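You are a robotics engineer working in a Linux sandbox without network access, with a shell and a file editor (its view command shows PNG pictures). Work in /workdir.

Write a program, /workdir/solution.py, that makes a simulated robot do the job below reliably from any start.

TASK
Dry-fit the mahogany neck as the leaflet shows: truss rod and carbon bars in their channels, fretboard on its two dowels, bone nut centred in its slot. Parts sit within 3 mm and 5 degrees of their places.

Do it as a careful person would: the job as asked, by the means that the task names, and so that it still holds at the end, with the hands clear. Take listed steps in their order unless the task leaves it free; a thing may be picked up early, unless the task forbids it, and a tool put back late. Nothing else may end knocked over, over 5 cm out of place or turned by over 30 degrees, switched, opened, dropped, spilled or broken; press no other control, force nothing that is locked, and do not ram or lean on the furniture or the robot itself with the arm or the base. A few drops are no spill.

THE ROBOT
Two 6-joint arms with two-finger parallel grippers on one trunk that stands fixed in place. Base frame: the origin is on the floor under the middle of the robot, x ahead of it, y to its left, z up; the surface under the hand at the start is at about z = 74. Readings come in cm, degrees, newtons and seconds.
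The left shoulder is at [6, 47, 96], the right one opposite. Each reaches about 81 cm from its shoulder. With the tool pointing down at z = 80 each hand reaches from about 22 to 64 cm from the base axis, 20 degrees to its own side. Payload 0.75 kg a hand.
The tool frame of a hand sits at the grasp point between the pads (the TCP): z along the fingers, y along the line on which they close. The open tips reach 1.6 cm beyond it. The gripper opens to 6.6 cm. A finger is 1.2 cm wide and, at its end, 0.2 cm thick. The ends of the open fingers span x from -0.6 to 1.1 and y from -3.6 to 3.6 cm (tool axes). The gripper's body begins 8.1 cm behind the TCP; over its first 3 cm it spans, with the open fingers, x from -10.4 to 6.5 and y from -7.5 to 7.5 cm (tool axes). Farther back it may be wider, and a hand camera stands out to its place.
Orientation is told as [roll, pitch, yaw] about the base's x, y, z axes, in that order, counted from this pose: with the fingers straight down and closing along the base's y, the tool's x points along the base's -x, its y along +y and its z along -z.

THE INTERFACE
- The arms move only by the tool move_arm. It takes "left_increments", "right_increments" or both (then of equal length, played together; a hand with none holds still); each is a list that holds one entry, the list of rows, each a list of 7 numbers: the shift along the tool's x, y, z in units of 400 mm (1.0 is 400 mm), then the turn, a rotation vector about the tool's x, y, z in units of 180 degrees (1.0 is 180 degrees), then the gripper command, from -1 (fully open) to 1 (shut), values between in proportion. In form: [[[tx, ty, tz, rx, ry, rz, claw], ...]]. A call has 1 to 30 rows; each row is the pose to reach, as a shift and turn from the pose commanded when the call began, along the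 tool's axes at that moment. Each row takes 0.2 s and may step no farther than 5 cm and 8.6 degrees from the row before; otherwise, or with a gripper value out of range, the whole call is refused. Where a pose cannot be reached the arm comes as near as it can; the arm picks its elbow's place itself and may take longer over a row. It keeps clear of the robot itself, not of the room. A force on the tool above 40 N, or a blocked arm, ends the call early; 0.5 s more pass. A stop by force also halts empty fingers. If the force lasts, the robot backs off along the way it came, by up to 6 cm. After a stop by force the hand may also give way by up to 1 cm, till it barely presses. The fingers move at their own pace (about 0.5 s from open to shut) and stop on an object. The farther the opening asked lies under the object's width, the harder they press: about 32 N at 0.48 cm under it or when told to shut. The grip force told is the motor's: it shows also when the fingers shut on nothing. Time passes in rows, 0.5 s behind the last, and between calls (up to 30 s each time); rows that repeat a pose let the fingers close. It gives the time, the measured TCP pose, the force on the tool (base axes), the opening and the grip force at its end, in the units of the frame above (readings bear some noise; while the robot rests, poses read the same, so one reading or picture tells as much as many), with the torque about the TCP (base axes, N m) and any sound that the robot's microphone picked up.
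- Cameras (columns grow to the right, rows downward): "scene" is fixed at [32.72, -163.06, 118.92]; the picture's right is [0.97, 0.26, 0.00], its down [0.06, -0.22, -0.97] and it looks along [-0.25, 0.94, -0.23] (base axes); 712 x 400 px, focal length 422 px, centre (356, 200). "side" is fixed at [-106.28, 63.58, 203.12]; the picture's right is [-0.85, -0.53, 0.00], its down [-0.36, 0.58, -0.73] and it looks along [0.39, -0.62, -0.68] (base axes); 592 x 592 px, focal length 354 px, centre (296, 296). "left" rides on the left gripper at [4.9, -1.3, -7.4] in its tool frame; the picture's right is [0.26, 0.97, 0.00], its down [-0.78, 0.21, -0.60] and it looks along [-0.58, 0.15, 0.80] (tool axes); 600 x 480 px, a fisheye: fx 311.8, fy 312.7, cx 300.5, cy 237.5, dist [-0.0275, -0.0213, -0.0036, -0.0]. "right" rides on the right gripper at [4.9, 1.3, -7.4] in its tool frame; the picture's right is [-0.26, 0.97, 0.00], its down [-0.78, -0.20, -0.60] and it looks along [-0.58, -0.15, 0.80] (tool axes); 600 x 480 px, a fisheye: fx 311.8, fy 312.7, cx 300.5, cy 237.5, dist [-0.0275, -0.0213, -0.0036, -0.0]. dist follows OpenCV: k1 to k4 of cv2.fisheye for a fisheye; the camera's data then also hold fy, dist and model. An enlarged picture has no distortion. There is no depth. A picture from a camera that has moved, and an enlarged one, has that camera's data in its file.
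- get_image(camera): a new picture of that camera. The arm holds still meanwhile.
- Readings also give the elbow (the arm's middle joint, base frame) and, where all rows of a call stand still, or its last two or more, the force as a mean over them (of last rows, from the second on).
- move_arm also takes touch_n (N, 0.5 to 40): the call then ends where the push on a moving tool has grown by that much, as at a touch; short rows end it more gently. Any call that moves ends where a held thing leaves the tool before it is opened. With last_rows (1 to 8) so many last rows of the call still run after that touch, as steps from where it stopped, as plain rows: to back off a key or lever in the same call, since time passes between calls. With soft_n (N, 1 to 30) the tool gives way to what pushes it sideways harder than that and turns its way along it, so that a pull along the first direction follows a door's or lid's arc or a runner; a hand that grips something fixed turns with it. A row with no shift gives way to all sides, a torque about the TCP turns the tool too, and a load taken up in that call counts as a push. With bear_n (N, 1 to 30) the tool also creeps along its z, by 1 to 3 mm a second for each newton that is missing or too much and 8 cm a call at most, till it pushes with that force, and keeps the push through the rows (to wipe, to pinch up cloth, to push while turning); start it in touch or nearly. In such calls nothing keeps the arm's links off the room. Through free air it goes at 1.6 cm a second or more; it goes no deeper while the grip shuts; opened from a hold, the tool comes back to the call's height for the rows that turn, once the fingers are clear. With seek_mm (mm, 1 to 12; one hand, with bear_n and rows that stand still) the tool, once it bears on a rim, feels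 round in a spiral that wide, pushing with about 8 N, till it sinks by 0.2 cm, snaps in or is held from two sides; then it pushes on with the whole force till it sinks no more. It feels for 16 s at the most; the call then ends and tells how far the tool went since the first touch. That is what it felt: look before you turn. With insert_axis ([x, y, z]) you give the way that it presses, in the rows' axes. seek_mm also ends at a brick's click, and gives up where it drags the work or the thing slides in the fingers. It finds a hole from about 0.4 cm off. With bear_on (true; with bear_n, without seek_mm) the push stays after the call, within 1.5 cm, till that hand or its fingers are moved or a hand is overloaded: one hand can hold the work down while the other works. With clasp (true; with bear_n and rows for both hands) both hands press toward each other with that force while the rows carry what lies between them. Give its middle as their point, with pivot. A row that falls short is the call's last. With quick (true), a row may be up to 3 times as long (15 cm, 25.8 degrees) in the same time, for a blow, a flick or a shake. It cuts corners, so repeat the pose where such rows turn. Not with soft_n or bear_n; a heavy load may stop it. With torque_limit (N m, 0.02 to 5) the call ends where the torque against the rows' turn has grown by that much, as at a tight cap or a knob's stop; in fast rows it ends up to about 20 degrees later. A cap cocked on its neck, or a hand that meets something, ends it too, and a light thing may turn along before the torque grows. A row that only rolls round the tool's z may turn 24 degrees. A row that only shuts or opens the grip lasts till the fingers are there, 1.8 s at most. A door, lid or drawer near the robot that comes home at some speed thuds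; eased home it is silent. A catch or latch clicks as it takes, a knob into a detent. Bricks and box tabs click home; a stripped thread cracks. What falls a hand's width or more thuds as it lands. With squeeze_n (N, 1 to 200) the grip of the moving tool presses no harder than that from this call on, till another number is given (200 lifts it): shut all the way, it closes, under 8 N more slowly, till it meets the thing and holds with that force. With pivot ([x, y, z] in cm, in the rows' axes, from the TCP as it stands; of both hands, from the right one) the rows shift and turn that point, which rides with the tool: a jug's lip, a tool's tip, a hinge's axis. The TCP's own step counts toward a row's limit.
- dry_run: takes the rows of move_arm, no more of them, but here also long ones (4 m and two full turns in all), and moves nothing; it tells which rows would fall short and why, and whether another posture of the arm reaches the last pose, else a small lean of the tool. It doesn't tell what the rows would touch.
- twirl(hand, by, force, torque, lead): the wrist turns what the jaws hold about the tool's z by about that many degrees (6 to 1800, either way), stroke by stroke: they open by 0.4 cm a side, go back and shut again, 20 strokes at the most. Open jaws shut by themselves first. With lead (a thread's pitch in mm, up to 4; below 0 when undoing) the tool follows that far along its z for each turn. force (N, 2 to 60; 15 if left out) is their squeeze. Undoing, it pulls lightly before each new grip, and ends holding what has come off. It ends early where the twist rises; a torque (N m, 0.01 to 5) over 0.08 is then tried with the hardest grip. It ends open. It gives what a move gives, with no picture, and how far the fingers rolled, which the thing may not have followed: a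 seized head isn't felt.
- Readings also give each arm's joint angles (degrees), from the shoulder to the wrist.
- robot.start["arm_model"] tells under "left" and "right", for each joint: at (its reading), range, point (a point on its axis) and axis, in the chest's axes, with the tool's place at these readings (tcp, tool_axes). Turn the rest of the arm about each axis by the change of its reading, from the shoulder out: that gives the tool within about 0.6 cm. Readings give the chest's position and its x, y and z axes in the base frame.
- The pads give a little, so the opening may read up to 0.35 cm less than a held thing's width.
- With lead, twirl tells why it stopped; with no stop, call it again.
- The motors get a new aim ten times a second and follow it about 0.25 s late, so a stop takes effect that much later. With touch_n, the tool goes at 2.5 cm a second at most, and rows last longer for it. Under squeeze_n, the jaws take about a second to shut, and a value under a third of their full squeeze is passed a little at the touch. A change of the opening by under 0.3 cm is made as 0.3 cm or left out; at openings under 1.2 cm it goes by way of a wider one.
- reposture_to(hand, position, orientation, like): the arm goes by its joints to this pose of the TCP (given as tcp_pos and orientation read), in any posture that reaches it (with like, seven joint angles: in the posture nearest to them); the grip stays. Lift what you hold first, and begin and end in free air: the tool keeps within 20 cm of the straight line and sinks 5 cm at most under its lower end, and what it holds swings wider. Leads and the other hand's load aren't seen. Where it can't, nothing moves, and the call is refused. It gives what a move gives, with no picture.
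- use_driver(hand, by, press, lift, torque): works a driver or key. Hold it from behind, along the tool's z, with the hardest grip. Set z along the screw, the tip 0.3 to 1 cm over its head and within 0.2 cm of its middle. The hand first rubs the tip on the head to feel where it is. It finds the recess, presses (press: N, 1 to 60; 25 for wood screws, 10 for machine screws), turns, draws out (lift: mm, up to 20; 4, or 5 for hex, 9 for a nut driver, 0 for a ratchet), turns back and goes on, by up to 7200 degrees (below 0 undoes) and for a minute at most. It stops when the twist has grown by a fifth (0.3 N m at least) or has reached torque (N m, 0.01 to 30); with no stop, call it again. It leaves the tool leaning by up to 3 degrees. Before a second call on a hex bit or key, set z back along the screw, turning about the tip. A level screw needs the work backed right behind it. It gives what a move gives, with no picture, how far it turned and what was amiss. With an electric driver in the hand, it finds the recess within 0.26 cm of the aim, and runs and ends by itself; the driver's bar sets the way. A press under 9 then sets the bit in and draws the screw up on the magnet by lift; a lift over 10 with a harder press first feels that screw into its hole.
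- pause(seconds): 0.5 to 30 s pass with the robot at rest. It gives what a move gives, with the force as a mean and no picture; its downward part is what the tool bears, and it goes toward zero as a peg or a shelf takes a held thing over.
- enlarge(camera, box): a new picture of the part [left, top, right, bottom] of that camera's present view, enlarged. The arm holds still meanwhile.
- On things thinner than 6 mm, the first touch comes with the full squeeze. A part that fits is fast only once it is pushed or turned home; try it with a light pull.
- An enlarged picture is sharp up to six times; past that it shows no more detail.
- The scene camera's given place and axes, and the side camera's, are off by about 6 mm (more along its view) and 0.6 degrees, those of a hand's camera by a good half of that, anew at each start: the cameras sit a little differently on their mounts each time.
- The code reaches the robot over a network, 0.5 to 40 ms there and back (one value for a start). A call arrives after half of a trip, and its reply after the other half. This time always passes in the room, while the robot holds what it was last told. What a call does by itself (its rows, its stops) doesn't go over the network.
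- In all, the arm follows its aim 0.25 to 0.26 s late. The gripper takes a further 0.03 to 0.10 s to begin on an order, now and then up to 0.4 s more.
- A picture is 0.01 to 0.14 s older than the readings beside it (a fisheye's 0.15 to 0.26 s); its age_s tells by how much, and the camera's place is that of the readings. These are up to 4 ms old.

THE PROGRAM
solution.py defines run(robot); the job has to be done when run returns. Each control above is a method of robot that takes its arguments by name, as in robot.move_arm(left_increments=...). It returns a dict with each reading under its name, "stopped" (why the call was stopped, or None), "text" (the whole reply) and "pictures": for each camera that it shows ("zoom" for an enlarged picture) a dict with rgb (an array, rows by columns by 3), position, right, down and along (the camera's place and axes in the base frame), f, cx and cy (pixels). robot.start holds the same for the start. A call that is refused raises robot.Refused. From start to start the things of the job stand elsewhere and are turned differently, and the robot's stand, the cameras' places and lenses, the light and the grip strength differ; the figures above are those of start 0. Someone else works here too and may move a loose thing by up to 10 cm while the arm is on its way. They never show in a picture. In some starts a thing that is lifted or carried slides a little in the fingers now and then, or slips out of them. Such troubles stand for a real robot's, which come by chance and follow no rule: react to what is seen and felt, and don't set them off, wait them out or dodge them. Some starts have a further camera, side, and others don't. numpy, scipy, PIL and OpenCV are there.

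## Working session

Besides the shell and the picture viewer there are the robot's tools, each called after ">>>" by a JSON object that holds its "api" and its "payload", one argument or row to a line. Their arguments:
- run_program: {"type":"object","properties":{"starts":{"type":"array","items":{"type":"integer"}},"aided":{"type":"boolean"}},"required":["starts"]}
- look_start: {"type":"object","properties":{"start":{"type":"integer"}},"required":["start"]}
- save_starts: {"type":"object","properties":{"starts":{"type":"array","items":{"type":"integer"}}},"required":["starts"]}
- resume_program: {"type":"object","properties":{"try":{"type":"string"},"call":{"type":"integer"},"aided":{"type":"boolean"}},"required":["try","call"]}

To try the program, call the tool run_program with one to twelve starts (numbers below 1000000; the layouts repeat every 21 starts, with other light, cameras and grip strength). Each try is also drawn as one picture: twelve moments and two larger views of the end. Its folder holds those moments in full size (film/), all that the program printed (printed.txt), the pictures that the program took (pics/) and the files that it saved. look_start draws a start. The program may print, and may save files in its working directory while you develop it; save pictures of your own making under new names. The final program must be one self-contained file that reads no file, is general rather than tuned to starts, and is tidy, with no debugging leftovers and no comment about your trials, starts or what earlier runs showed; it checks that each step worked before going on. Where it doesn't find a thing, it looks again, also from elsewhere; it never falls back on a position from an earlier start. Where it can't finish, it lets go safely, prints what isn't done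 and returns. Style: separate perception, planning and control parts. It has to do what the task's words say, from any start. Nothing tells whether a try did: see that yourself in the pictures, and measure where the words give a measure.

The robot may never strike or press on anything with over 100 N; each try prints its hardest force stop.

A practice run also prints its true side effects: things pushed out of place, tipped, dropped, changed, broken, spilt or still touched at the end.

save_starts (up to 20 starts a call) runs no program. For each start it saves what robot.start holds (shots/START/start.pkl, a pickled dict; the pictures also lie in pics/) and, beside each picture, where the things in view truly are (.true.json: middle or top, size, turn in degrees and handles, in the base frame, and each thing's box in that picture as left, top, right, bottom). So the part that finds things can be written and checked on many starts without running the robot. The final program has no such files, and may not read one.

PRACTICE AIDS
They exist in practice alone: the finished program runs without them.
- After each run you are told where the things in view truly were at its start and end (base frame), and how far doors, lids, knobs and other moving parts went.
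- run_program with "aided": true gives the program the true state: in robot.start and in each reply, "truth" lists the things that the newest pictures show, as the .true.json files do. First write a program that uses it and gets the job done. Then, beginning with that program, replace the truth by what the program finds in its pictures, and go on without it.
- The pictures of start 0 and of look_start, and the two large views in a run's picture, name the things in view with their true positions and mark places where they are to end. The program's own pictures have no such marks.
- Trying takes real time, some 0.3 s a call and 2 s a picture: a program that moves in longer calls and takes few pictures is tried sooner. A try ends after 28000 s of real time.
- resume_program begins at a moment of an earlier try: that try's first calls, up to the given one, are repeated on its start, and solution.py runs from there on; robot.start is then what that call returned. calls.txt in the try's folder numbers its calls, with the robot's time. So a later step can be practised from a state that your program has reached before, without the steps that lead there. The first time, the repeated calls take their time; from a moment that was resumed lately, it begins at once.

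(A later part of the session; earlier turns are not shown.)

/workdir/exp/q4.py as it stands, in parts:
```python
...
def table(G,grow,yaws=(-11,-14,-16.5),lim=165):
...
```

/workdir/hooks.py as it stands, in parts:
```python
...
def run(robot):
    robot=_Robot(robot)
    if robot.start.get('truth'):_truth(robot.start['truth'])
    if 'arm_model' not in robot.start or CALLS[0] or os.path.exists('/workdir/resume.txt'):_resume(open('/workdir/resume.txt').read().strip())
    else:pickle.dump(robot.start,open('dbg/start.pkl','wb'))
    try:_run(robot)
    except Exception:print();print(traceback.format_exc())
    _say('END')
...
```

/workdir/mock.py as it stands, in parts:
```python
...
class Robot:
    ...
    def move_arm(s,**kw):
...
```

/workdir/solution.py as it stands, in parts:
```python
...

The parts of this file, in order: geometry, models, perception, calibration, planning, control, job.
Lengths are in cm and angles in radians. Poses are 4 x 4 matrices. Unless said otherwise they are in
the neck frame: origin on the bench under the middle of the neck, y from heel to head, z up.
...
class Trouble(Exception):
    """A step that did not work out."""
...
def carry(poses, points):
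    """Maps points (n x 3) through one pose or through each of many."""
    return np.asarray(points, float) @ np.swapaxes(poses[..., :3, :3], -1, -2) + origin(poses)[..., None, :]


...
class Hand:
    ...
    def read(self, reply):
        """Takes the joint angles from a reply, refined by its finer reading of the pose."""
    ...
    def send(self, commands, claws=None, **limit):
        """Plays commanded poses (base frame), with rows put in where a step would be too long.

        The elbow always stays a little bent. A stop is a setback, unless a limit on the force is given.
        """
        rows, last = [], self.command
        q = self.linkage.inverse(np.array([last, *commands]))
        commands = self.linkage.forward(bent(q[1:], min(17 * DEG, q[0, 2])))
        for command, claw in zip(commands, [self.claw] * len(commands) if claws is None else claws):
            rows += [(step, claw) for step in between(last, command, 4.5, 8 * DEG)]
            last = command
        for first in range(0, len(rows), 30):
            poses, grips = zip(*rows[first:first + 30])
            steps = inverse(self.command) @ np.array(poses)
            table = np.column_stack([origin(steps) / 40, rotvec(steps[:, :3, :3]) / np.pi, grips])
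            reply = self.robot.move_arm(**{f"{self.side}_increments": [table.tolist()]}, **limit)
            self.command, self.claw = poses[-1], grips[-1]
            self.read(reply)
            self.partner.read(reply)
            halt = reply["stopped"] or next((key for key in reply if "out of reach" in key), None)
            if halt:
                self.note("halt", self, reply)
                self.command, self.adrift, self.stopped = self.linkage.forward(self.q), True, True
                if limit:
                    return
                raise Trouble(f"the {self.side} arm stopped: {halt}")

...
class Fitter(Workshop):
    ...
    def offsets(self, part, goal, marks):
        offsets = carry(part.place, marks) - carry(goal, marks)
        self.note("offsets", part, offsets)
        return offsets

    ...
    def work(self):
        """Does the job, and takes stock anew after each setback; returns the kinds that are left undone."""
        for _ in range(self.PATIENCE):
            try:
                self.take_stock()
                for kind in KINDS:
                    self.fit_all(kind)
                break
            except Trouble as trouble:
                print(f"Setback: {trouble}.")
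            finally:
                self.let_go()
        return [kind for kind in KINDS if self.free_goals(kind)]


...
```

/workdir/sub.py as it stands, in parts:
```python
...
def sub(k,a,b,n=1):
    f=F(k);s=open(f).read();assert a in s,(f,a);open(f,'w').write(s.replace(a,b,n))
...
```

```bash
cd /workdir && grep -l Traceback runs/*/out.txt | tr '\n' ' '; echo; for f in $(grep -l Traceback runs/0[34]*/out.txt); do echo $f; tail -5 $f | cut -c1-200; done; cat mock.py | head -80; cat mockall.sh; python3 -c "import pyflakes" ; python3 -c "import pycodestyle"
```

```text
runs/018_start0/out.txt runs/019_start0/out.txt runs/019_start13/out.txt runs/019_start21/out.txt runs/019_start26/out.txt runs/019_start34/out.txt runs/019_start5/out.txt runs/020_start34/out.txt runs/035_start1/out.txt runs/035_start7/out.txt runs/036_start17/out.txt 
runs/035_start1/out.txt
  File "solution.py", line 788, in fit_shape
    matches = Matches(*(np.concatenate(column) for column in zip(*(vars(group).values() for group in groups))))
TypeError: Matches.__init__() missing 6 required positional arguments: 'points', 'eyes', 'normals', 'pixel', 'found', and 'crosswise'

[300 c1162 2451s] END
runs/035_start7/out.txt
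  File "solution.py", line 1334, in plan_press
    raise Trouble("no hand can press there")
<run_path>.Trouble: no hand can press there

[ 47 c142 580s] END
runs/036_start17/out.txt
  File "solution.py", line 790, in fit_shape
    matches = Matches(*(np.concatenate(column) for column in zip(*(vars(group).values() for group in groups))))
TypeError: Matches.__init__() missing 6 required positional arguments: 'points', 'eyes', 'normals', 'pixel', 'found', and 'crosswise'

[ 30 c107 442s] END
# offline logic test: python3 mock.py START [exp file]   (ideal arms, truth instead of fits, no contact)
import sys,os,glob,pickle,json,time
ST=int(sys.argv[1]);D=f'/tmp/mock/x_start{ST}';os.makedirs(D,exist_ok=True);os.chdir(D)
for _f in sorted(glob.glob('/workdir/src/*.py')):exec(compile(open(_f).read(),_f,'exec'))
exec(open('/workdir/devlib.py').read())
exec(compile(open('/workdir/hooks.py').read().replace("sys.stdout=open('out.txt','w',buffering=1)","").replace('pickle.dump(','(lambda *a:0)('),'hooks.py','exec'))
for _f in sys.argv[2:]:
    if _f.endswith('.py'):exec(compile(open('/workdir/'+_f).read(),_f,'exec'))
LAY=json.load(open('/workdir/exp/layouts.json'))[str(ST%21)]
NK=pose((*LAY['neck'],74));BACK=inverse(NK)
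class Refused(Exception):pass
CAL={};_c=[a[4:] for a in sys.argv if a.startswith('cal=')]
def _cal(h):
    run=_c[0];f=sorted(glob.glob(f'/workdir/runs/{run}/dbg/state_*.pkl'),key=lambda f:int(f.split('_')[-1][:-4]))[-1]
    d=pickle.load(open(f,'rb'))['hands'][h.side=='left']['cal'];c=Calibration(h.linkage,BACK);vars(c).update(d)
    st=int(run.split('start')[1]);o=json.load(open('/workdir/exp/layouts.json'))[str(st%21)]['neck']
    c.base=shifted(c.base,(o[0]-LAY['neck'][0],o[1]-LAY['neck'][1],0));c.learn=lambda *a:None
    return c
class Robot:
    Refused=Refused
    def __init__(s):
        s.start=pickle.load(open(f'/workdir/shots/{ST%21}/start.pkl','rb'));s.calls=0;s.t=0;s.pics=0
        s.H={k:Hand(s,k) for k in('left','right')};s.cmd={k:h.command for k,h in s.H.items()};s.w={k:6.6 for k in s.H};s.held={}
        s.things=[[k,np.array(p)] for k in KINDS for p in LAY[k.name]]
    def tool(s,k):return CAL[k].tool(s.H[k].linkage.inverse(s.cmd[k])) if CAL else BACK@s.cmd[k]
    def reply(s):
        r=dict(stopped=None)
        for k,h in s.H.items():
            q=h.linkage.inverse(s.cmd[k]);a=np.zeros(7);a[JOINTS]=q/DEG*h.linkage.signs;c=h.linkage.forward(q)
            r|={k+'_joint angles':a,k+'_tcp_pos':origin(c),k+'_orientation':Rotation.from_matrix(c[:3,:3]@np.diag([-1.,1,-1])).as_euler('xyz',degrees=True),k+'_grip_width':s.w[k],k+'_grasp_force':30.*(k in s.held),k+'_ft_force':[0,0,0]}
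            if norm(origin(c)-origin(s.cmd[k]))>.3:r['out of reach']=1
        return r
    def move_arm(s,**kw):
        s.calls+=1
        for k in s.H:
            if k+'_increments' not in kw:continue
            rows=np.array(kw[k+'_increments'][0]);s.t+=len(rows)*.2+.5;r=rows[-1];assert len(rows)<=30
            s.cmd[k]=s.cmd[k]@pose(r[:3]*40,turn(1.,r[3:6]*np.pi));w=3.3*(1-r[6]);T=s.tool(k)
            if k in s.held:
                th,hold,wd=s.held[k];th[1]=T@hold
                for g in th[0].goals:
                    g=min((g@y for y in th[0].symmetries),key=lambda p:norm(twist_between(p,th[1],origin(p))*[1,1,1,3,3,3]))
                    o=carry(th[1],th[0].marks)-carry(g,th[0].marks)
                    if abs(o[:,:2]).max()<1 and o[:,2].min()<th[0].seat-.1:th[1]=shifted(g,Z*max(0,o[:,2].min()))
                if w>wd:
                    del s.held[k]
                    for g in th[0].goals:
                        if norm(origin(g)-origin(th[1]))<1.5:th[1]=min((g@y for y in th[0].symmetries),key=lambda p:norm(twist_between(p,th[1],origin(p))))
            elif w<s.w[k]:
                for th in s.things:
                    pts=carry(inverse(th[1])@T,[(x,y,z) for x in np.linspace(*TIP_X,5) for y in np.arange(-3.3,3.3,.05) for z in(1.55,1.3,1.1,.9,.7,.5,.3,.1,-.1)])
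                    ins=th[0].shape.solids[0].distance(pts)<0
                    if ins.any():
                        y=carry(inverse(T)@th[1],pts[ins])[:,1];wd=np.ptp(y)+.05
                        if wd>w and abs(y).max()<s.w[k]/2+.05:
                            th[1]=shifted(th[1],-T[:3,1]*(y.max()+y.min())/2);s.held[k]=th,inverse(T)@th[1],wd-.1
            s.w[k]=s.held[k][2] if k in s.held else w
        return s.reply()
    def reposture_to(s,hand,position,orientation,**kw):
        s.cmd[hand]=pose(position,Rotation.from_euler('xyz',orientation,degrees=True).as_matrix()@np.diag([-1.,1,-1]));return s.reply()
    def pic(s,k,zoom):
        s.pics+=1;c=s.cmd[k]@s.H[k].told_mount;p=dict(s.start['pictures'][k],position=origin(c),right=c[:3,0],down=c[:3,1],along=c[:3,2]);return p
    def pause(s,seconds):return s.reply()
    def get_image(s,camera):return dict(pictures={camera:s.pic(camera,0)})
    def enlarge(s,camera,box):return dict(pictures=dict(zoom=s.pic(camera,1)))
Hand.PLAY=Hand.PLAY*0
_rk,_pl=Fitter.rake,Fitter.pull
def _board():return [t for t in R.things if t[0] is BOARD_KIND][0]
def _rake(s,edge,way,d):
    h=_rk(s,edge,way,d);print('RAKE %.1f'%d,h.side)
    if abs(edge[2]-2)<.1 and edge[0]>5:_board()[1]=Swing(s.stands[BOARD_REST],point(h.calibration.mounting(),h.linkage.shoulder))(_board()[1],d*28/24)
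    else:LAY['block']=shifted(np.array(LAY['block']),way*d)
    return h
def _pull(s,sw,d):
    h=_pl(s,sw,d);print('PULL %.1f'%d,h.side);_board()[1]=sw(_board()[1],d);return h
Fitter.rake,Fitter.pull=_rake,_pull
R=Robot()
if _c:CAL.update({k:_cal(h) for k,h in R.H.items()});print({k:(c.values[6:12]/DEG).round(1) for k,c in CAL.items()})
def fit_shape(views,shape,guess,doubt,reaches,pivot=None):
    if shape in(NECK,BARE_NECK):return Fit(pose(),np.eye(6)*1e5,1,500,1,50)
#!/bin/bash
# mockall.sh layouts...
export OPENBLAS_NUM_THREADS=1;mkdir -p /tmp/m
echo $@ | tr ' ' '\n' | xargs -P2 -I{} sh -c 'timeout 250 python3 mock.py {} quiet > /tmp/m/{}.txt 2>&1'
for i in $@; do echo "L$i $(tail -n1 /tmp/m/$i.txt | sed 's/.*seated//; s/, //g' | cut -c1-100) $(grep -E 'room 0.[0-3]|Setb|RAKE|PULL' /tmp/m/$i.txt | sed -E 's/^\[[^]]*\] //' | tr '\n' ';' | cut -c1-90) $(grep -E "plan ${P:-nut}" /tmp/m/$i.txt | sed -E 's/^.*plan [a-z]+ //; s/ tip .* z / /; s/ q .*//; s/([[ (-])0\./\1./g' | tr '\n' ';')"; done | cut -c1-200Traceback (most recent call last):
  File "<string>", line 1, in <module>
    import pyflakes
ModuleNotFoundError: No module named 'pyflakes'
Traceback (most recent call last):
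  File "<string>", line 1, in <module>
    import pycodestyle
ModuleNotFoundError: No module named 'pycodestyle'
```

```bash
cd /workdir && cat src/25_parts.py src/40_calibration.py
```

```text
# ======================================================================================================
# The parts: where each belongs, how it can lie, and how it can be gripped
# ======================================================================================================
POINTING_DOWN = np.array([[0, 1, 0], [1, 0, 0], [0, 0, -1.0]])
GRASP = np.dtype([("tool", float, (4, 4)), ("width", float), ("cost", float)])


def signed(*values):
    return (0, *values, *np.negative(values))


def pinches(shape, headings, depth, pitches, offsets=(0,), rolls=(0,), corner=1.0, cost=0.0, lever=1.0, tipping=False):
    """Grasps from above, in the part's frame.

    The pads close along x turned by the heading. A point of the tips' edge, from their middle (corner 0)
    to their lower corner (1), lies so deep under the part's top and so far along y from its centre.
    If the part tips between rolled pads, they are centred on it as it then stands.
    """
    table = np.array(list(itertools.product(headings, pitches, rolls, offsets)), float)
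    heading, pitch, roll = table[:, :3].T * DEG
    rotation = turn(heading, Z) @ POINTING_DOWN @ turn(roll, X) @ turn(pitch, Y)
    centres, solid = table[:, 3:] * Y, shape.solids[0]
    slopes = rotation[..., 1] * (1, 1, 0) @ solid.planes[:, :3].T
    width = 2 * (-solid.heights(centres) / np.maximum(slopes, 1e-6)).min(axis=1)
    edge = TIP - np.outer(np.clip(rotation[:, 2, 0] * 4, -1, 1), X) * corner * np.ptp(TIP_X) / 2
    height = shape.size[2] / 2 - depth - width / 2 * abs(np.sin(roll)) * (not tipping)
    centres = centres - tipping * (shape.size[2] - depth) * rotation[:, 2:, 1] * rotation[..., 1] * (1, 1, 0)
    grasps = np.zeros(len(table), GRASP)
    grasps["tool"] = pose(centres + np.outer(height, Z) - dot(rotation, edge[:, None]), rotation)
    grasps["width"] = width
    grasps["cost"] = cost + pitch ** 2 + (roll / 0.14) ** 2 + (table[:, 3] / lever) ** 2
    return grasps[grasps["width"] < FULL_OPENING - 0.35]


def lying_pinches(shape, headings, depth):
    """Grasps from above for a small part that has fallen over."""
    fallen = pose(rotation=shape.stances[1][0])
    grasps = pinches(Shape(shape.solids_at(fallen), shape.edges), headings, depth, signed(15, 30, 42, 52), rolls=signed(4))
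    grasps["tool"] = inverse(fallen) @ grasps["tool"]
    return grasps


def corner_pinches(shape, roll):
    """Grasps across either diagonal of a long part, with the hand rolled by some degrees."""
    level = pinches(shape, (0, 180), 0.87, signed(10, 20, 30, 38, 45), signed(1.5, 3), lever=2.5)
    grasps = np.concatenate([level, level])
    grasps["tool"] = np.concatenate([pose(rotation=turn(side * roll * DEG, Y)) @ level["tool"] for side in (-1, 1)])
    grasps["width"] += 0.1
    return grasps


@dataclass(eq=False)
class Kind:
    """A kind of part.

    It sinks by `seat` into its goal, and gets in if its marks are within their slack. It is offered leaning by
    `lean` degrees and short of its stop by `backoff`; the stop lies `onward`, or else at the end that goes in first.
    If its groove is open at one end, it can lie in there as far from the stop as its `play`.
    If it has flat sides, the pads turn it flush with them, and it may go in rolled by one of its `cants`.
    It is rocked `across` its groove, or in circles if it has none. It is pushed with up to `firmness` newtons, and
    counts as seated within its tolerance. If a transfer costs more than its ease, it is better moved to another
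    place first; its rough grasps are good only for that.
    """
    name: str
    shape: Shape
    goals: list
    seat: float
    marks: list
    slack: list
    grasps: np.ndarray
    symmetries: np.ndarray
    yaws: np.ndarray
    tilts: np.ndarray
    lean: float = 0.0
    backoff: float = 0.0
    play: float = 0.0
    onward: np.ndarray = None
    cants: tuple = (0,)
    across: tuple = (1, 0, 0)
    firmness: float = 16.0
    tolerance: tuple = (0.3, 0.3)
    ease: float = 4.0
    rough_grasps: tuple = ()

    @property
    def long(self):
        return bool(self.shape.size.max() > 10)

    @property
    def doubt(self):
        """How far off a guess of its pose may be."""
        return spread(0.3, 1.0 if self.long else 5.0)

    @property
    def looseness(self):
        """How far off a guess of its pose in the fingers may be, in the tool's axes."""
        return spread((0.3, 0.08, 0.3), (2, 4, 2)) if self.long else spread((0.15, 0.04, 0.15), (1, 10, 1))

    @property
    def slips(self):
        """Twists in the tool frame by which it may have slid between the pads, the smallest first."""
        steps = (signed(0.7, 1.4), signed(1.5, 3, 5, 8)) if self.long else (signed(0.5), signed(12, 25, 40))
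        twists = [np.array([along, 0, 0, 0, pitch * DEG, yaw * DEG])
                  for along, pitch, yaw in itertools.product(*steps, signed(2, 4) if self is BOARD_KIND else (0,))]
        return sorted(twists, key=lambda twist: abs(twist[0]) + abs(twist[3:]).sum() * self.shape.size.max() / 2)[1:]


def part_kinds():
    """The parts in the leaflet's order."""
    pitches, alone, slight = signed(10, 20, 30, 38, 45, 50), pose()[None], np.arange(-4, 4.1, 0.5)
    rod = Kind("truss rod", ROD, [pose((0, ROD_CHANNEL_END - 21.4, NECK_TOP - 0.45))], 0.9,
               [(0, -18.4, -0.45), (0, 21.4, -0.45)], [(0.025, 0.08, 0.08), (0.1, 0.1, 0.25)],
               pinches(ROD, (0, 180), 0.48, pitches, signed(1, 2, 3), signed(4, 8), lever=2.5, tipping=True),
               alone, np.arange(360), slight, lean=2.5, backoff=0.4, play=4.0, onward=Y, cants=signed(4, 8),
               tolerance=(0.25, 0.25))
    bar = Kind("carbon bar", BAR, [pose((x, np.mean(BAR_CHANNEL_Y), NECK_TOP - 0.3)) for x in (BAR_CHANNEL_X, -BAR_CHANNEL_X)],
               0.6, [(0, -18, -0.3), (0, 18, -0.3)], [(0.025, 0.08, 0.08), (0.1, 0.1, 0.25)],
               pinches(BAR, (0, 180), 0.32, pitches, signed(2, 4, 6, 8, 10), signed(4, 8), lever=8, tipping=True),
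               alone, np.arange(-90, 90), slight, lean=2.5, backoff=0.3, cants=signed(4, 8))
    rolled = pose(rotation=np.concatenate([turn(np.arange(0, 360, 10) * DEG, Z) @ end for end in (UPRIGHT, UPSIDE_DOWN)]))
    dowel = Kind("dowel", DOWEL, [pose((*hole, NECK_TOP - 0.3)) for hole in DOWEL_HOLES], 1.2,
                 [(0, 0, -0.9), (0, 0, 0.9)], [(0.03, 0.03, 0.12), (0.07, 0.07, 0.12)],
                 np.concatenate([pinches(DOWEL, [0], 0.6, signed(10, 20, 30, 38, 45, 50, 55), corner=0.5),
                                 pinches(DOWEL, [0], 0.35, (-50, -45, -40, 40, 45, 50), corner=-0.4, cost=1.5)]),
                 rolled, np.arange(0, 180, 20), np.zeros(1), across=(0, 0, 0), firmness=32,
                 rough_grasps=[lying_pinches(DOWEL, [0], 0.46)])
    deep = [pinches(BOARD, (0, 180), min(1.3, 1.7 - 6 * np.sin(roll * DEG)), signed(10, 20, 30),
                    signed(4, 7, 10, 17) if roll < 9 else signed(3, 6, 9), (roll, -roll), lever=12)
            for roll in (1, 4, 6, 8, 10, 11.5, 13)]
    board = Kind("fretboard", BOARD, [pose((0, BOARD_Y, NECK_TOP + 0.3))], 0.6,
                 [*((x, y - BOARD_Y, -0.3) for x, y in DOWEL_HOLES), (-2.5, 0, -0.3)],
                 [(0.03, 0.03, 0.08), (0.08, 0.08, 0.25), (0.2, 0.2, 0.15)],
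                 pinches(BOARD, (0, 180), 0.5, pitches, signed(1, 2, 3), signed(3, 5), lever=2.5),
                 alone, np.arange(360), 2 * slight, lean=1.3, across=(0, 0, 0), ease=2.5,
                 rough_grasps=[*deep, pinches(BOARD, (0, 180), 0.38, signed(10, 20, 30), signed(4, 8), signed(3, 5), cost=1, lever=12)])
    turned = pose(rotation=np.array([UPRIGHT, HALF_TURN, UPSIDE_DOWN, HALF_TURN @ UPSIDE_DOWN]))
    nut = Kind("nut", NUT, [pose((0, np.mean(NUT_SLOT), NECK_TOP + 0.3), turn(np.pi / 2, Z))], 0.3,
               [(0, -2.15, -0.6), (0, 2.15, -0.6), (0, 0, 0.6)], [(0.08, 0.035, 0.08)] * 2 + [(0.15, 0.06, 0.1)],
               np.concatenate([pinches(NUT, [0], 0.28, (*pitches, 54, -54), signed(0.8, 1.5), signed(4, 8, 12), lever=2, tipping=True),
                               pinches(NUT, [0], 0.28, (-54, -50, 50, 54), (-1.5, 1.5), (-16.5, 16.5), lever=2, tipping=True),
                               pinches(NUT, [90], 0.35, pitches, corner=0.6, cost=1.5),
                               pinches(NUT, [90], 0.4, (-50, -45, -40, 40, 45, 50), corner=-0.62, cost=4)]),
               turned, np.arange(0, 180, 5), np.arange(-40, 41, 5), backoff=0.2, onward=-Y, cants=signed(4, 8, 12, 16.5),
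               across=(0, 1, 0), firmness=4, tolerance=(0.2, 0.3), rough_grasps=[lying_pinches(NUT, (0, 90), 0.38)])
    return rod, bar, dowel, board, nut


KINDS = ROD_KIND, BAR_KIND, DOWEL_KIND, BOARD_KIND, NUT_KIND = part_kinds()
ROD_ON_ITS_SIDE = replace(ROD_KIND, shape=LYING_ROD, cants=(0,), grasps=pinches(
    LYING_ROD, (0, 180), 0.4, signed(10, 20, 30, 38, 45, 50), signed(1, 2, 3), signed(4, 8), lever=2.5))
ROD_BY_ITS_CORNERS = replace(ROD_ON_ITS_SIDE, grasps=corner_pinches(LYING_ROD, 39))
BOARD_BY_ITS_HEEL = replace(BOARD_KIND, rough_grasps=(), grasps=np.concatenate([
    pinches(BOARD, (0, 180), depth, signed(5, 10, 15, 20, 25, 30), (-21.0, -21.7, -22.3, -22.7, -23.0), rolls, lever=8)
    for depth, rolls in ((0.5, signed(6, 8, 10, 11.5, 13)), (0.4, (-14, -6, 6, 14)), (0.33, (-15.5, 15.5)))]))


@dataclass(eq=False)
class Part:
    """One part, with its pose as far as known, its earlier one while it is looked for, and its goal once it is seated.

    While it is held: its pose in the tool frame, its width between the pads, and where it was taken from.
    It is stubborn if pressing did not bring it home. It is to be gripped higher than usual by its lift.
    Only the truss rod has to be told to be on its side, since its pose does not show that.
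    """
    kind: Kind
    place: np.ndarray = None
    goal: np.ndarray = None
    hold: np.ndarray = None
    width: float = None
    home: np.ndarray = None
    earlier: np.ndarray = None
    stubborn: bool = False
    lift: float = 0.0
    on_its_side: bool = False

    @property
    def shape(self):
        return self.kind.shape

    @property
    def fallen(self):
        return not self.kind.long and abs(self.place[2, 2]) < 0.5

    @property
    def overhang(self):
        """How far its far end may droop while it is held off its middle."""
        return 0.15 * max(0.0, abs(point(inverse(self.hold), TIP) @ self.shape.axis) - 3) * (self.kind is BOARD_KIND)

    def nearest(self, goal):
        """Of the poses that are equivalent to a goal, the one that is most like its own."""
        goals = goal @ self.kind.symmetries
        return goals[norm(twist_between(self.place, goals, origin(goal))[:, 3:]).argmin()]

    def engages(self, goal):
        """Tells whether it is partly in its seat, where it may be pressed and slid home."""
        offsets = carry(self.place, self.kind.marks) - carry(goal, self.kind.marks)
        return offsets[:, 2].min() < self.kind.seat - 0.12 and np.all(abs(offsets[:, :2]) < (0.45, 0.45 + self.kind.play))


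def toppled(goal):
    """Poses in which a dowel may lie beside its hole."""
    return [pose(origin(goal) + 0.6 * (Z + heading @ X), heading @ turn(np.pi / 2, Y)) for heading in turn(np.arange(0, 360, 30) * DEG, Z)]


def lies_on_rest(board):
    return abs(board[2, 3] - BOARD_REST.size[2] - 0.3) < 0.35 and board[2, 2] > np.cos(9 * DEG)


def nut_is_askew(offsets):
    """Tells from its marks' offsets whether the nut leans away from the fretboard, or stands on the far rim of its slot."""
    foot = offsets[:2].mean(axis=0)
    return offsets[2, 1] - foot[1] > 0.13 or offsets[:2, 1].max() > (0.15 if foot[2] > 0.18 else 0.3)
# ======================================================================================================
# Calibration: the arms' kinematics, and how the true pose of a hand follows from its readings
# ======================================================================================================
JOINTS = [0, 1, 3, 4, 5, 6]


class Linkage:
    """The ideal kinematics of an arm with a spherical wrist, in the base frame."""

    def __init__(self, model, chest):
        points, axes = np.array(model["point"])[JOINTS] + chest, np.array(model["axis"])[JOINTS]
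        tool = frame(np.array(model["tcp"]) + chest, *model["tool_axes"])
        self.shoulder, self.crank = points[1], 0.0
        self.upper, self.fore, self.hand = norm(np.diff([*points[[1, 2, 4]], origin(tool)], axis=0))
        q = self.inverse(tool)
        self.signs = np.sign(dot(self.chain(q)[2], axes))
        self.crank = q[1] - self.signs[1] * model["at"][1] * DEG

    def chain(self, q):
        """The tool's pose, and a point on and the direction of each joint's axis."""
        swing = turn(q[..., 0], Z)
        forearm = swing @ turn(q[..., 1] + q[..., 2], Y)
        rolled = forearm @ turn(q[..., 3], Z)
        tool = rolled @ turn(q[..., 4], Y) @ turn(q[..., 5], Z)
        elbow = self.shoulder + self.upper * (swing @ turn(q[..., 1] + self.crank, Y))[..., 2]
        wrist = elbow + self.fore * forearm[..., 2]
        points = np.broadcast_arrays(self.shoulder, self.shoulder, elbow, wrist, wrist, wrist)
        axes = swing[..., 2], swing[..., 1], swing[..., 1], forearm[..., 2], rolled[..., 1], tool[..., 2]
        return pose(wrist + self.hand * tool[..., 2], tool), np.stack(points, axis=-2), np.stack(axes, axis=-2)

    def forward(self, q):
        return self.chain(q)[0]

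    def jacobian(self, q):
        tool, points, axes = self.chain(q)
        return np.hstack([np.cross(axes, origin(tool) - points), axes]).T

    def inverse(self, tool):
        """Joint angles with the elbow up and the wrist bent down; a pose too far away gets a straight elbow."""
        way = origin(tool) - self.hand * tool[..., :3, 2] - self.shoulder
        swing = np.arctan2(way[..., 1], way[..., 0])
        cosine = (dot(way, way) - self.upper ** 2 - self.fore ** 2) / (2 * self.upper * self.fore)
        bend = np.arccos(np.clip(cosine, -1, 1))
        lean = np.arctan2(norm(way[..., :2]), way[..., 2])
        lean = lean - np.arctan2(self.fore * np.sin(bend), self.upper + self.fore * cosine.clip(-1, 1))
        rest = turn(-lean - bend, Y) @ turn(-swing, Z) @ tool[..., :3, :3]
        wrist = (np.arctan2(rest[..., 1, 2], rest[..., 0, 2]), np.arccos(rest[..., 2, 2].clip(-1, 1)),
                 np.arctan2(rest[..., 2, 1], -rest[..., 2, 0]))
        return np.stack([swing, lean - self.crank, bend + self.crank, *wrist], axis=-1)


class Calibration:
    """Maps joint readings to the true tool pose in the neck frame, and learns from every look at the neck.

    The model has a base pose, joint offsets, sag under gravity and a tool offset. What it leaves over is
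    interpolated between looks from similar postures. Old looks count less, since the neck may get nudged.
    """
    PRIOR = np.r_[spread((8, 8, 0.7), (0.4, 0.4, 8)), spread(2.5 * DEG, 2.5), np.array([0.4, 0.4, 2, 2]) * DEG / 40,
                  spread(0.08, 0.15)]
    LOCAL = np.diag(spread(0.05, 0.1) ** 2)
    NOISE = np.diag(spread(0.012, 0.03) ** 2)
    AGEING = np.diag(spread(0.012, 0.02) ** 2)

    def __init__(self, linkage, base):
        self.linkage, self.base = linkage, base
        self.values, self.covariance = np.zeros(len(self.PRIOR)), np.diag(self.PRIOR ** 2)
        self.postures, self.tools, self.errors, self.weights = np.zeros((0, 6)), [], [], np.zeros((0, 6))

    def mounting(self, values=None):
        values = self.values if values is None else values
        return twisted(self.base, values[:6], point(self.base, self.linkage.shoulder))

    def slack(self, q, values):
        tool, points, axes = self.linkage.chain(q)
        arms = np.cross(axes, point(tool, (0, 0, -10))[..., None, :] - points)[..., 2]
        return values[6:12] - arms * np.r_[0, values[12:16], 0]

    def modelled(self, q, values):
        tool = self.linkage.forward(q + self.slack(q, values))
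        return self.mounting(values) @ tool @ twisted(np.eye(4), values[16:], np.zeros(3))

    def kinship(self, q):
        apart = (q[..., None, :] - self.postures) / (np.array([20, 20, 25, 35, 35, 60]) * DEG)
        return np.exp(-0.5 * dot(apart, apart))

    def tool(self, q):
        tool = self.modelled(q, self.values)
        return twisted(tool, self.kinship(q) @ self.weights @ self.LOCAL, origin(tool))

    def joints(self, tool, rounds=4):
        """The readings at which the tool truly has these poses."""
        back = inverse(self.mounting())
        wanted = self.linkage.inverse(back @ tool)
        q = wanted - self.values[6:12]
        for _ in range(rounds):
            q = q + (wanted - self.linkage.inverse(back @ self.tool(q)) + np.pi) % (2 * np.pi) - np.pi
        return q

    def slopes(self, q):
        tool = self.modelled(q, self.values)
        return np.stack([twist_between(tool, self.modelled(q, self.values + step), origin(tool)) / step.sum()
                         for step in np.diag(self.PRIOR * 1e-3)], axis=-1)

    def doubt(self, q):
        """The covariance of the tool's pose, for twists about the TCP."""
        slopes = self.slopes(q)
        return slopes @ self.covariance @ slopes.T + 2 * self.LOCAL

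    def learn(self, q, tool, covariance):
        self.postures = np.vstack([self.postures, q])
        self.tools.append(tool)
        self.errors = [error + self.AGEING for error in self.errors] + [covariance + self.NOISE]
        if len(self.tools) > 50:
            spare = np.triu(self.kinship(self.postures), 1).sum(axis=1).argmax()
            self.postures = np.delete(self.postures, spare, axis=0)
            del self.tools[spare], self.errors[spare]
        trust = np.linalg.inv(np.kron(self.kinship(self.postures), self.LOCAL) + block_diag(*self.errors))
        for last in (False, False, False, True):
            modelled = self.modelled(self.postures, self.values)
            misses = twist_between(modelled, np.array(self.tools), origin(modelled)).ravel()
            if last:
                self.weights = (trust @ misses).reshape(-1, 6)
                return
            slopes = self.slopes(self.postures).reshape(len(misses), -1)
            self.covariance = np.linalg.inv(slopes.T @ trust @ slopes + np.diag(self.PRIOR ** -2))
            self.values = self.values + self.covariance @ (slopes.T @ trust @ misses - self.values / self.PRIOR ** 2)
```

```bash
cd /workdir && cp -r src src_bak_049 && cat > /tmp/e1.py <<'EOF'
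from sub import *
sub('00','''The parts of this file, in order: geometry, models, perception, calibration, planning, control, job.
''','''This file holds, in order: geometry, models, parts, perception, calibration, planning, control, workshop, job.
''')
sub('60','''            reply = self.robot.move_arm(**{f"{self.side}_increments": [table.tolist()]}, **limit)
''','''            try:
                reply = self.robot.move_arm(**{f"{self.side}_increments": [table.tolist()]}, **limit)
            except self.robot.Refused as refusal:
                raise Trouble(f"the {self.side} arm refuses a move: {refusal}") from refusal
''')
sub('80','except Trouble as trouble:','except (Trouble, np.linalg.LinAlgError) as trouble:')
EOF
cat sub.py; PYTHONPATH=. python3 /tmp/e1.py
cat > build.py <<'EOF'
import sys,glob,re,ast
# build.py            -> final solution.py
# build.py dev [exp]  -> with dev hooks (and an experiment's run())
s='\n\n'.join(open(f).read().rstrip('\n')+'\n' for f in sorted(glob.glob('/workdir/src/*.py')))
if len(sys.argv)>1:
    s+='\n\n'+open('/workdir/devlib.py').read()+'\n'+open('/workdir/hooks.py').read()
    for f in sys.argv[2:]:s+='\n'+open(f).read()
else:
    s=re.sub(r'^ *self\.note\(.*\n','',s,flags=re.M)
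    s,n=re.subn(r'    def note\(self, \*what\):\n        pass\n\n','',s);assert n==2
    s,n=re.subn(r'^ *self\.offsets\(Part\(kind, hand\.tool @ part\.hold\), entry, marks\)\n','',s,flags=re.M);assert n==2
    a='        offsets = carry(part.place, marks) - carry(goal, marks)\n        return offsets\n';assert s.count(a)==1
    s=s.replace(a,'        return carry(part.place, marks) - carry(goal, marks)\n')
    assert 'note' not in s;ast.parse(s)
open('/workdir/solution.py','w').write(s)
EOF
python3 build.py && wc solution.py && cat > /tmp/lint.py <<'EOF'
import ast,re,collections
src=open('/workdir/solution.py').read();t=ast.parse(src)
words=collections.Counter(re.findall(r'[A-Za-z_]\w*',src))
for n in ast.walk(t):
    if isinstance(n,(ast.FunctionDef,ast.ClassDef)) and words[n.name]<2:print('unused def',n.name)
    if isinstance(n,(ast.Import,ast.ImportFrom)):
        for a in n.names:
            if words[(a.asname or a.name)]<2:print('unused import',a.name)
    if isinstance(n,ast.FunctionDef):
        st={x.id for x in ast.walk(n) if isinstance(x,ast.Name) and isinstance(x.ctx,ast.Store)}|{a.arg for a in n.args.args}
        ld={x.id for x in ast.walk(n) if isinstance(x,ast.Name) and isinstance(x.ctx,ast.Load)}
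        u=st-ld-{'_','self'}
        if u:print('unused local',n.name,u)
for n in t.body:
    if isinstance(n,ast.Assign):
        for x in ast.walk(n):
            if isinstance(x,ast.Name) and isinstance(x.ctx,ast.Store) and words[x.id]<2:print('unused const',x.id)
st={x.attr for x in ast.walk(t) if isinstance(x,ast.Attribute) and isinstance(x.ctx,ast.Store)}
ld={x.attr for x in ast.walk(t) if isinstance(x,ast.Attribute) and isinstance(x.ctx,ast.Load)}
print('attrs never read',st-ld)
L=[len(l) for l in src.split('\n')];print(max(L),sum(l>130 for l in L),sum(l>120 for l in L))
EOF
python3 /tmp/lint.py
```

```text
import glob
def F(k):return glob.glob(f'/workdir/src/{k}*')[0] if k[0].isdigit() else '/workdir/'+k
def sub(k,a,b,n=1):
    f=F(k);s=open(f).read();assert a in s,(f,a);open(f,'w').write(s.replace(a,b,n))
def cut(k,a,b,new):
    "replace from marker a up to (not including) marker b; b=None -> end"
    f=F(k);s=open(f).read();i=s.index(a);j=len(s) if b is None else s.index(b,i+1);open(f,'w').write(s[:i]+new+s[j:])
def add(k,new):open(F(k),'a').write(new)
  2723  17366 144426 solution.py
unused def run
unused def __call__
attrs never read {'squeeze'}
147 9 68
```

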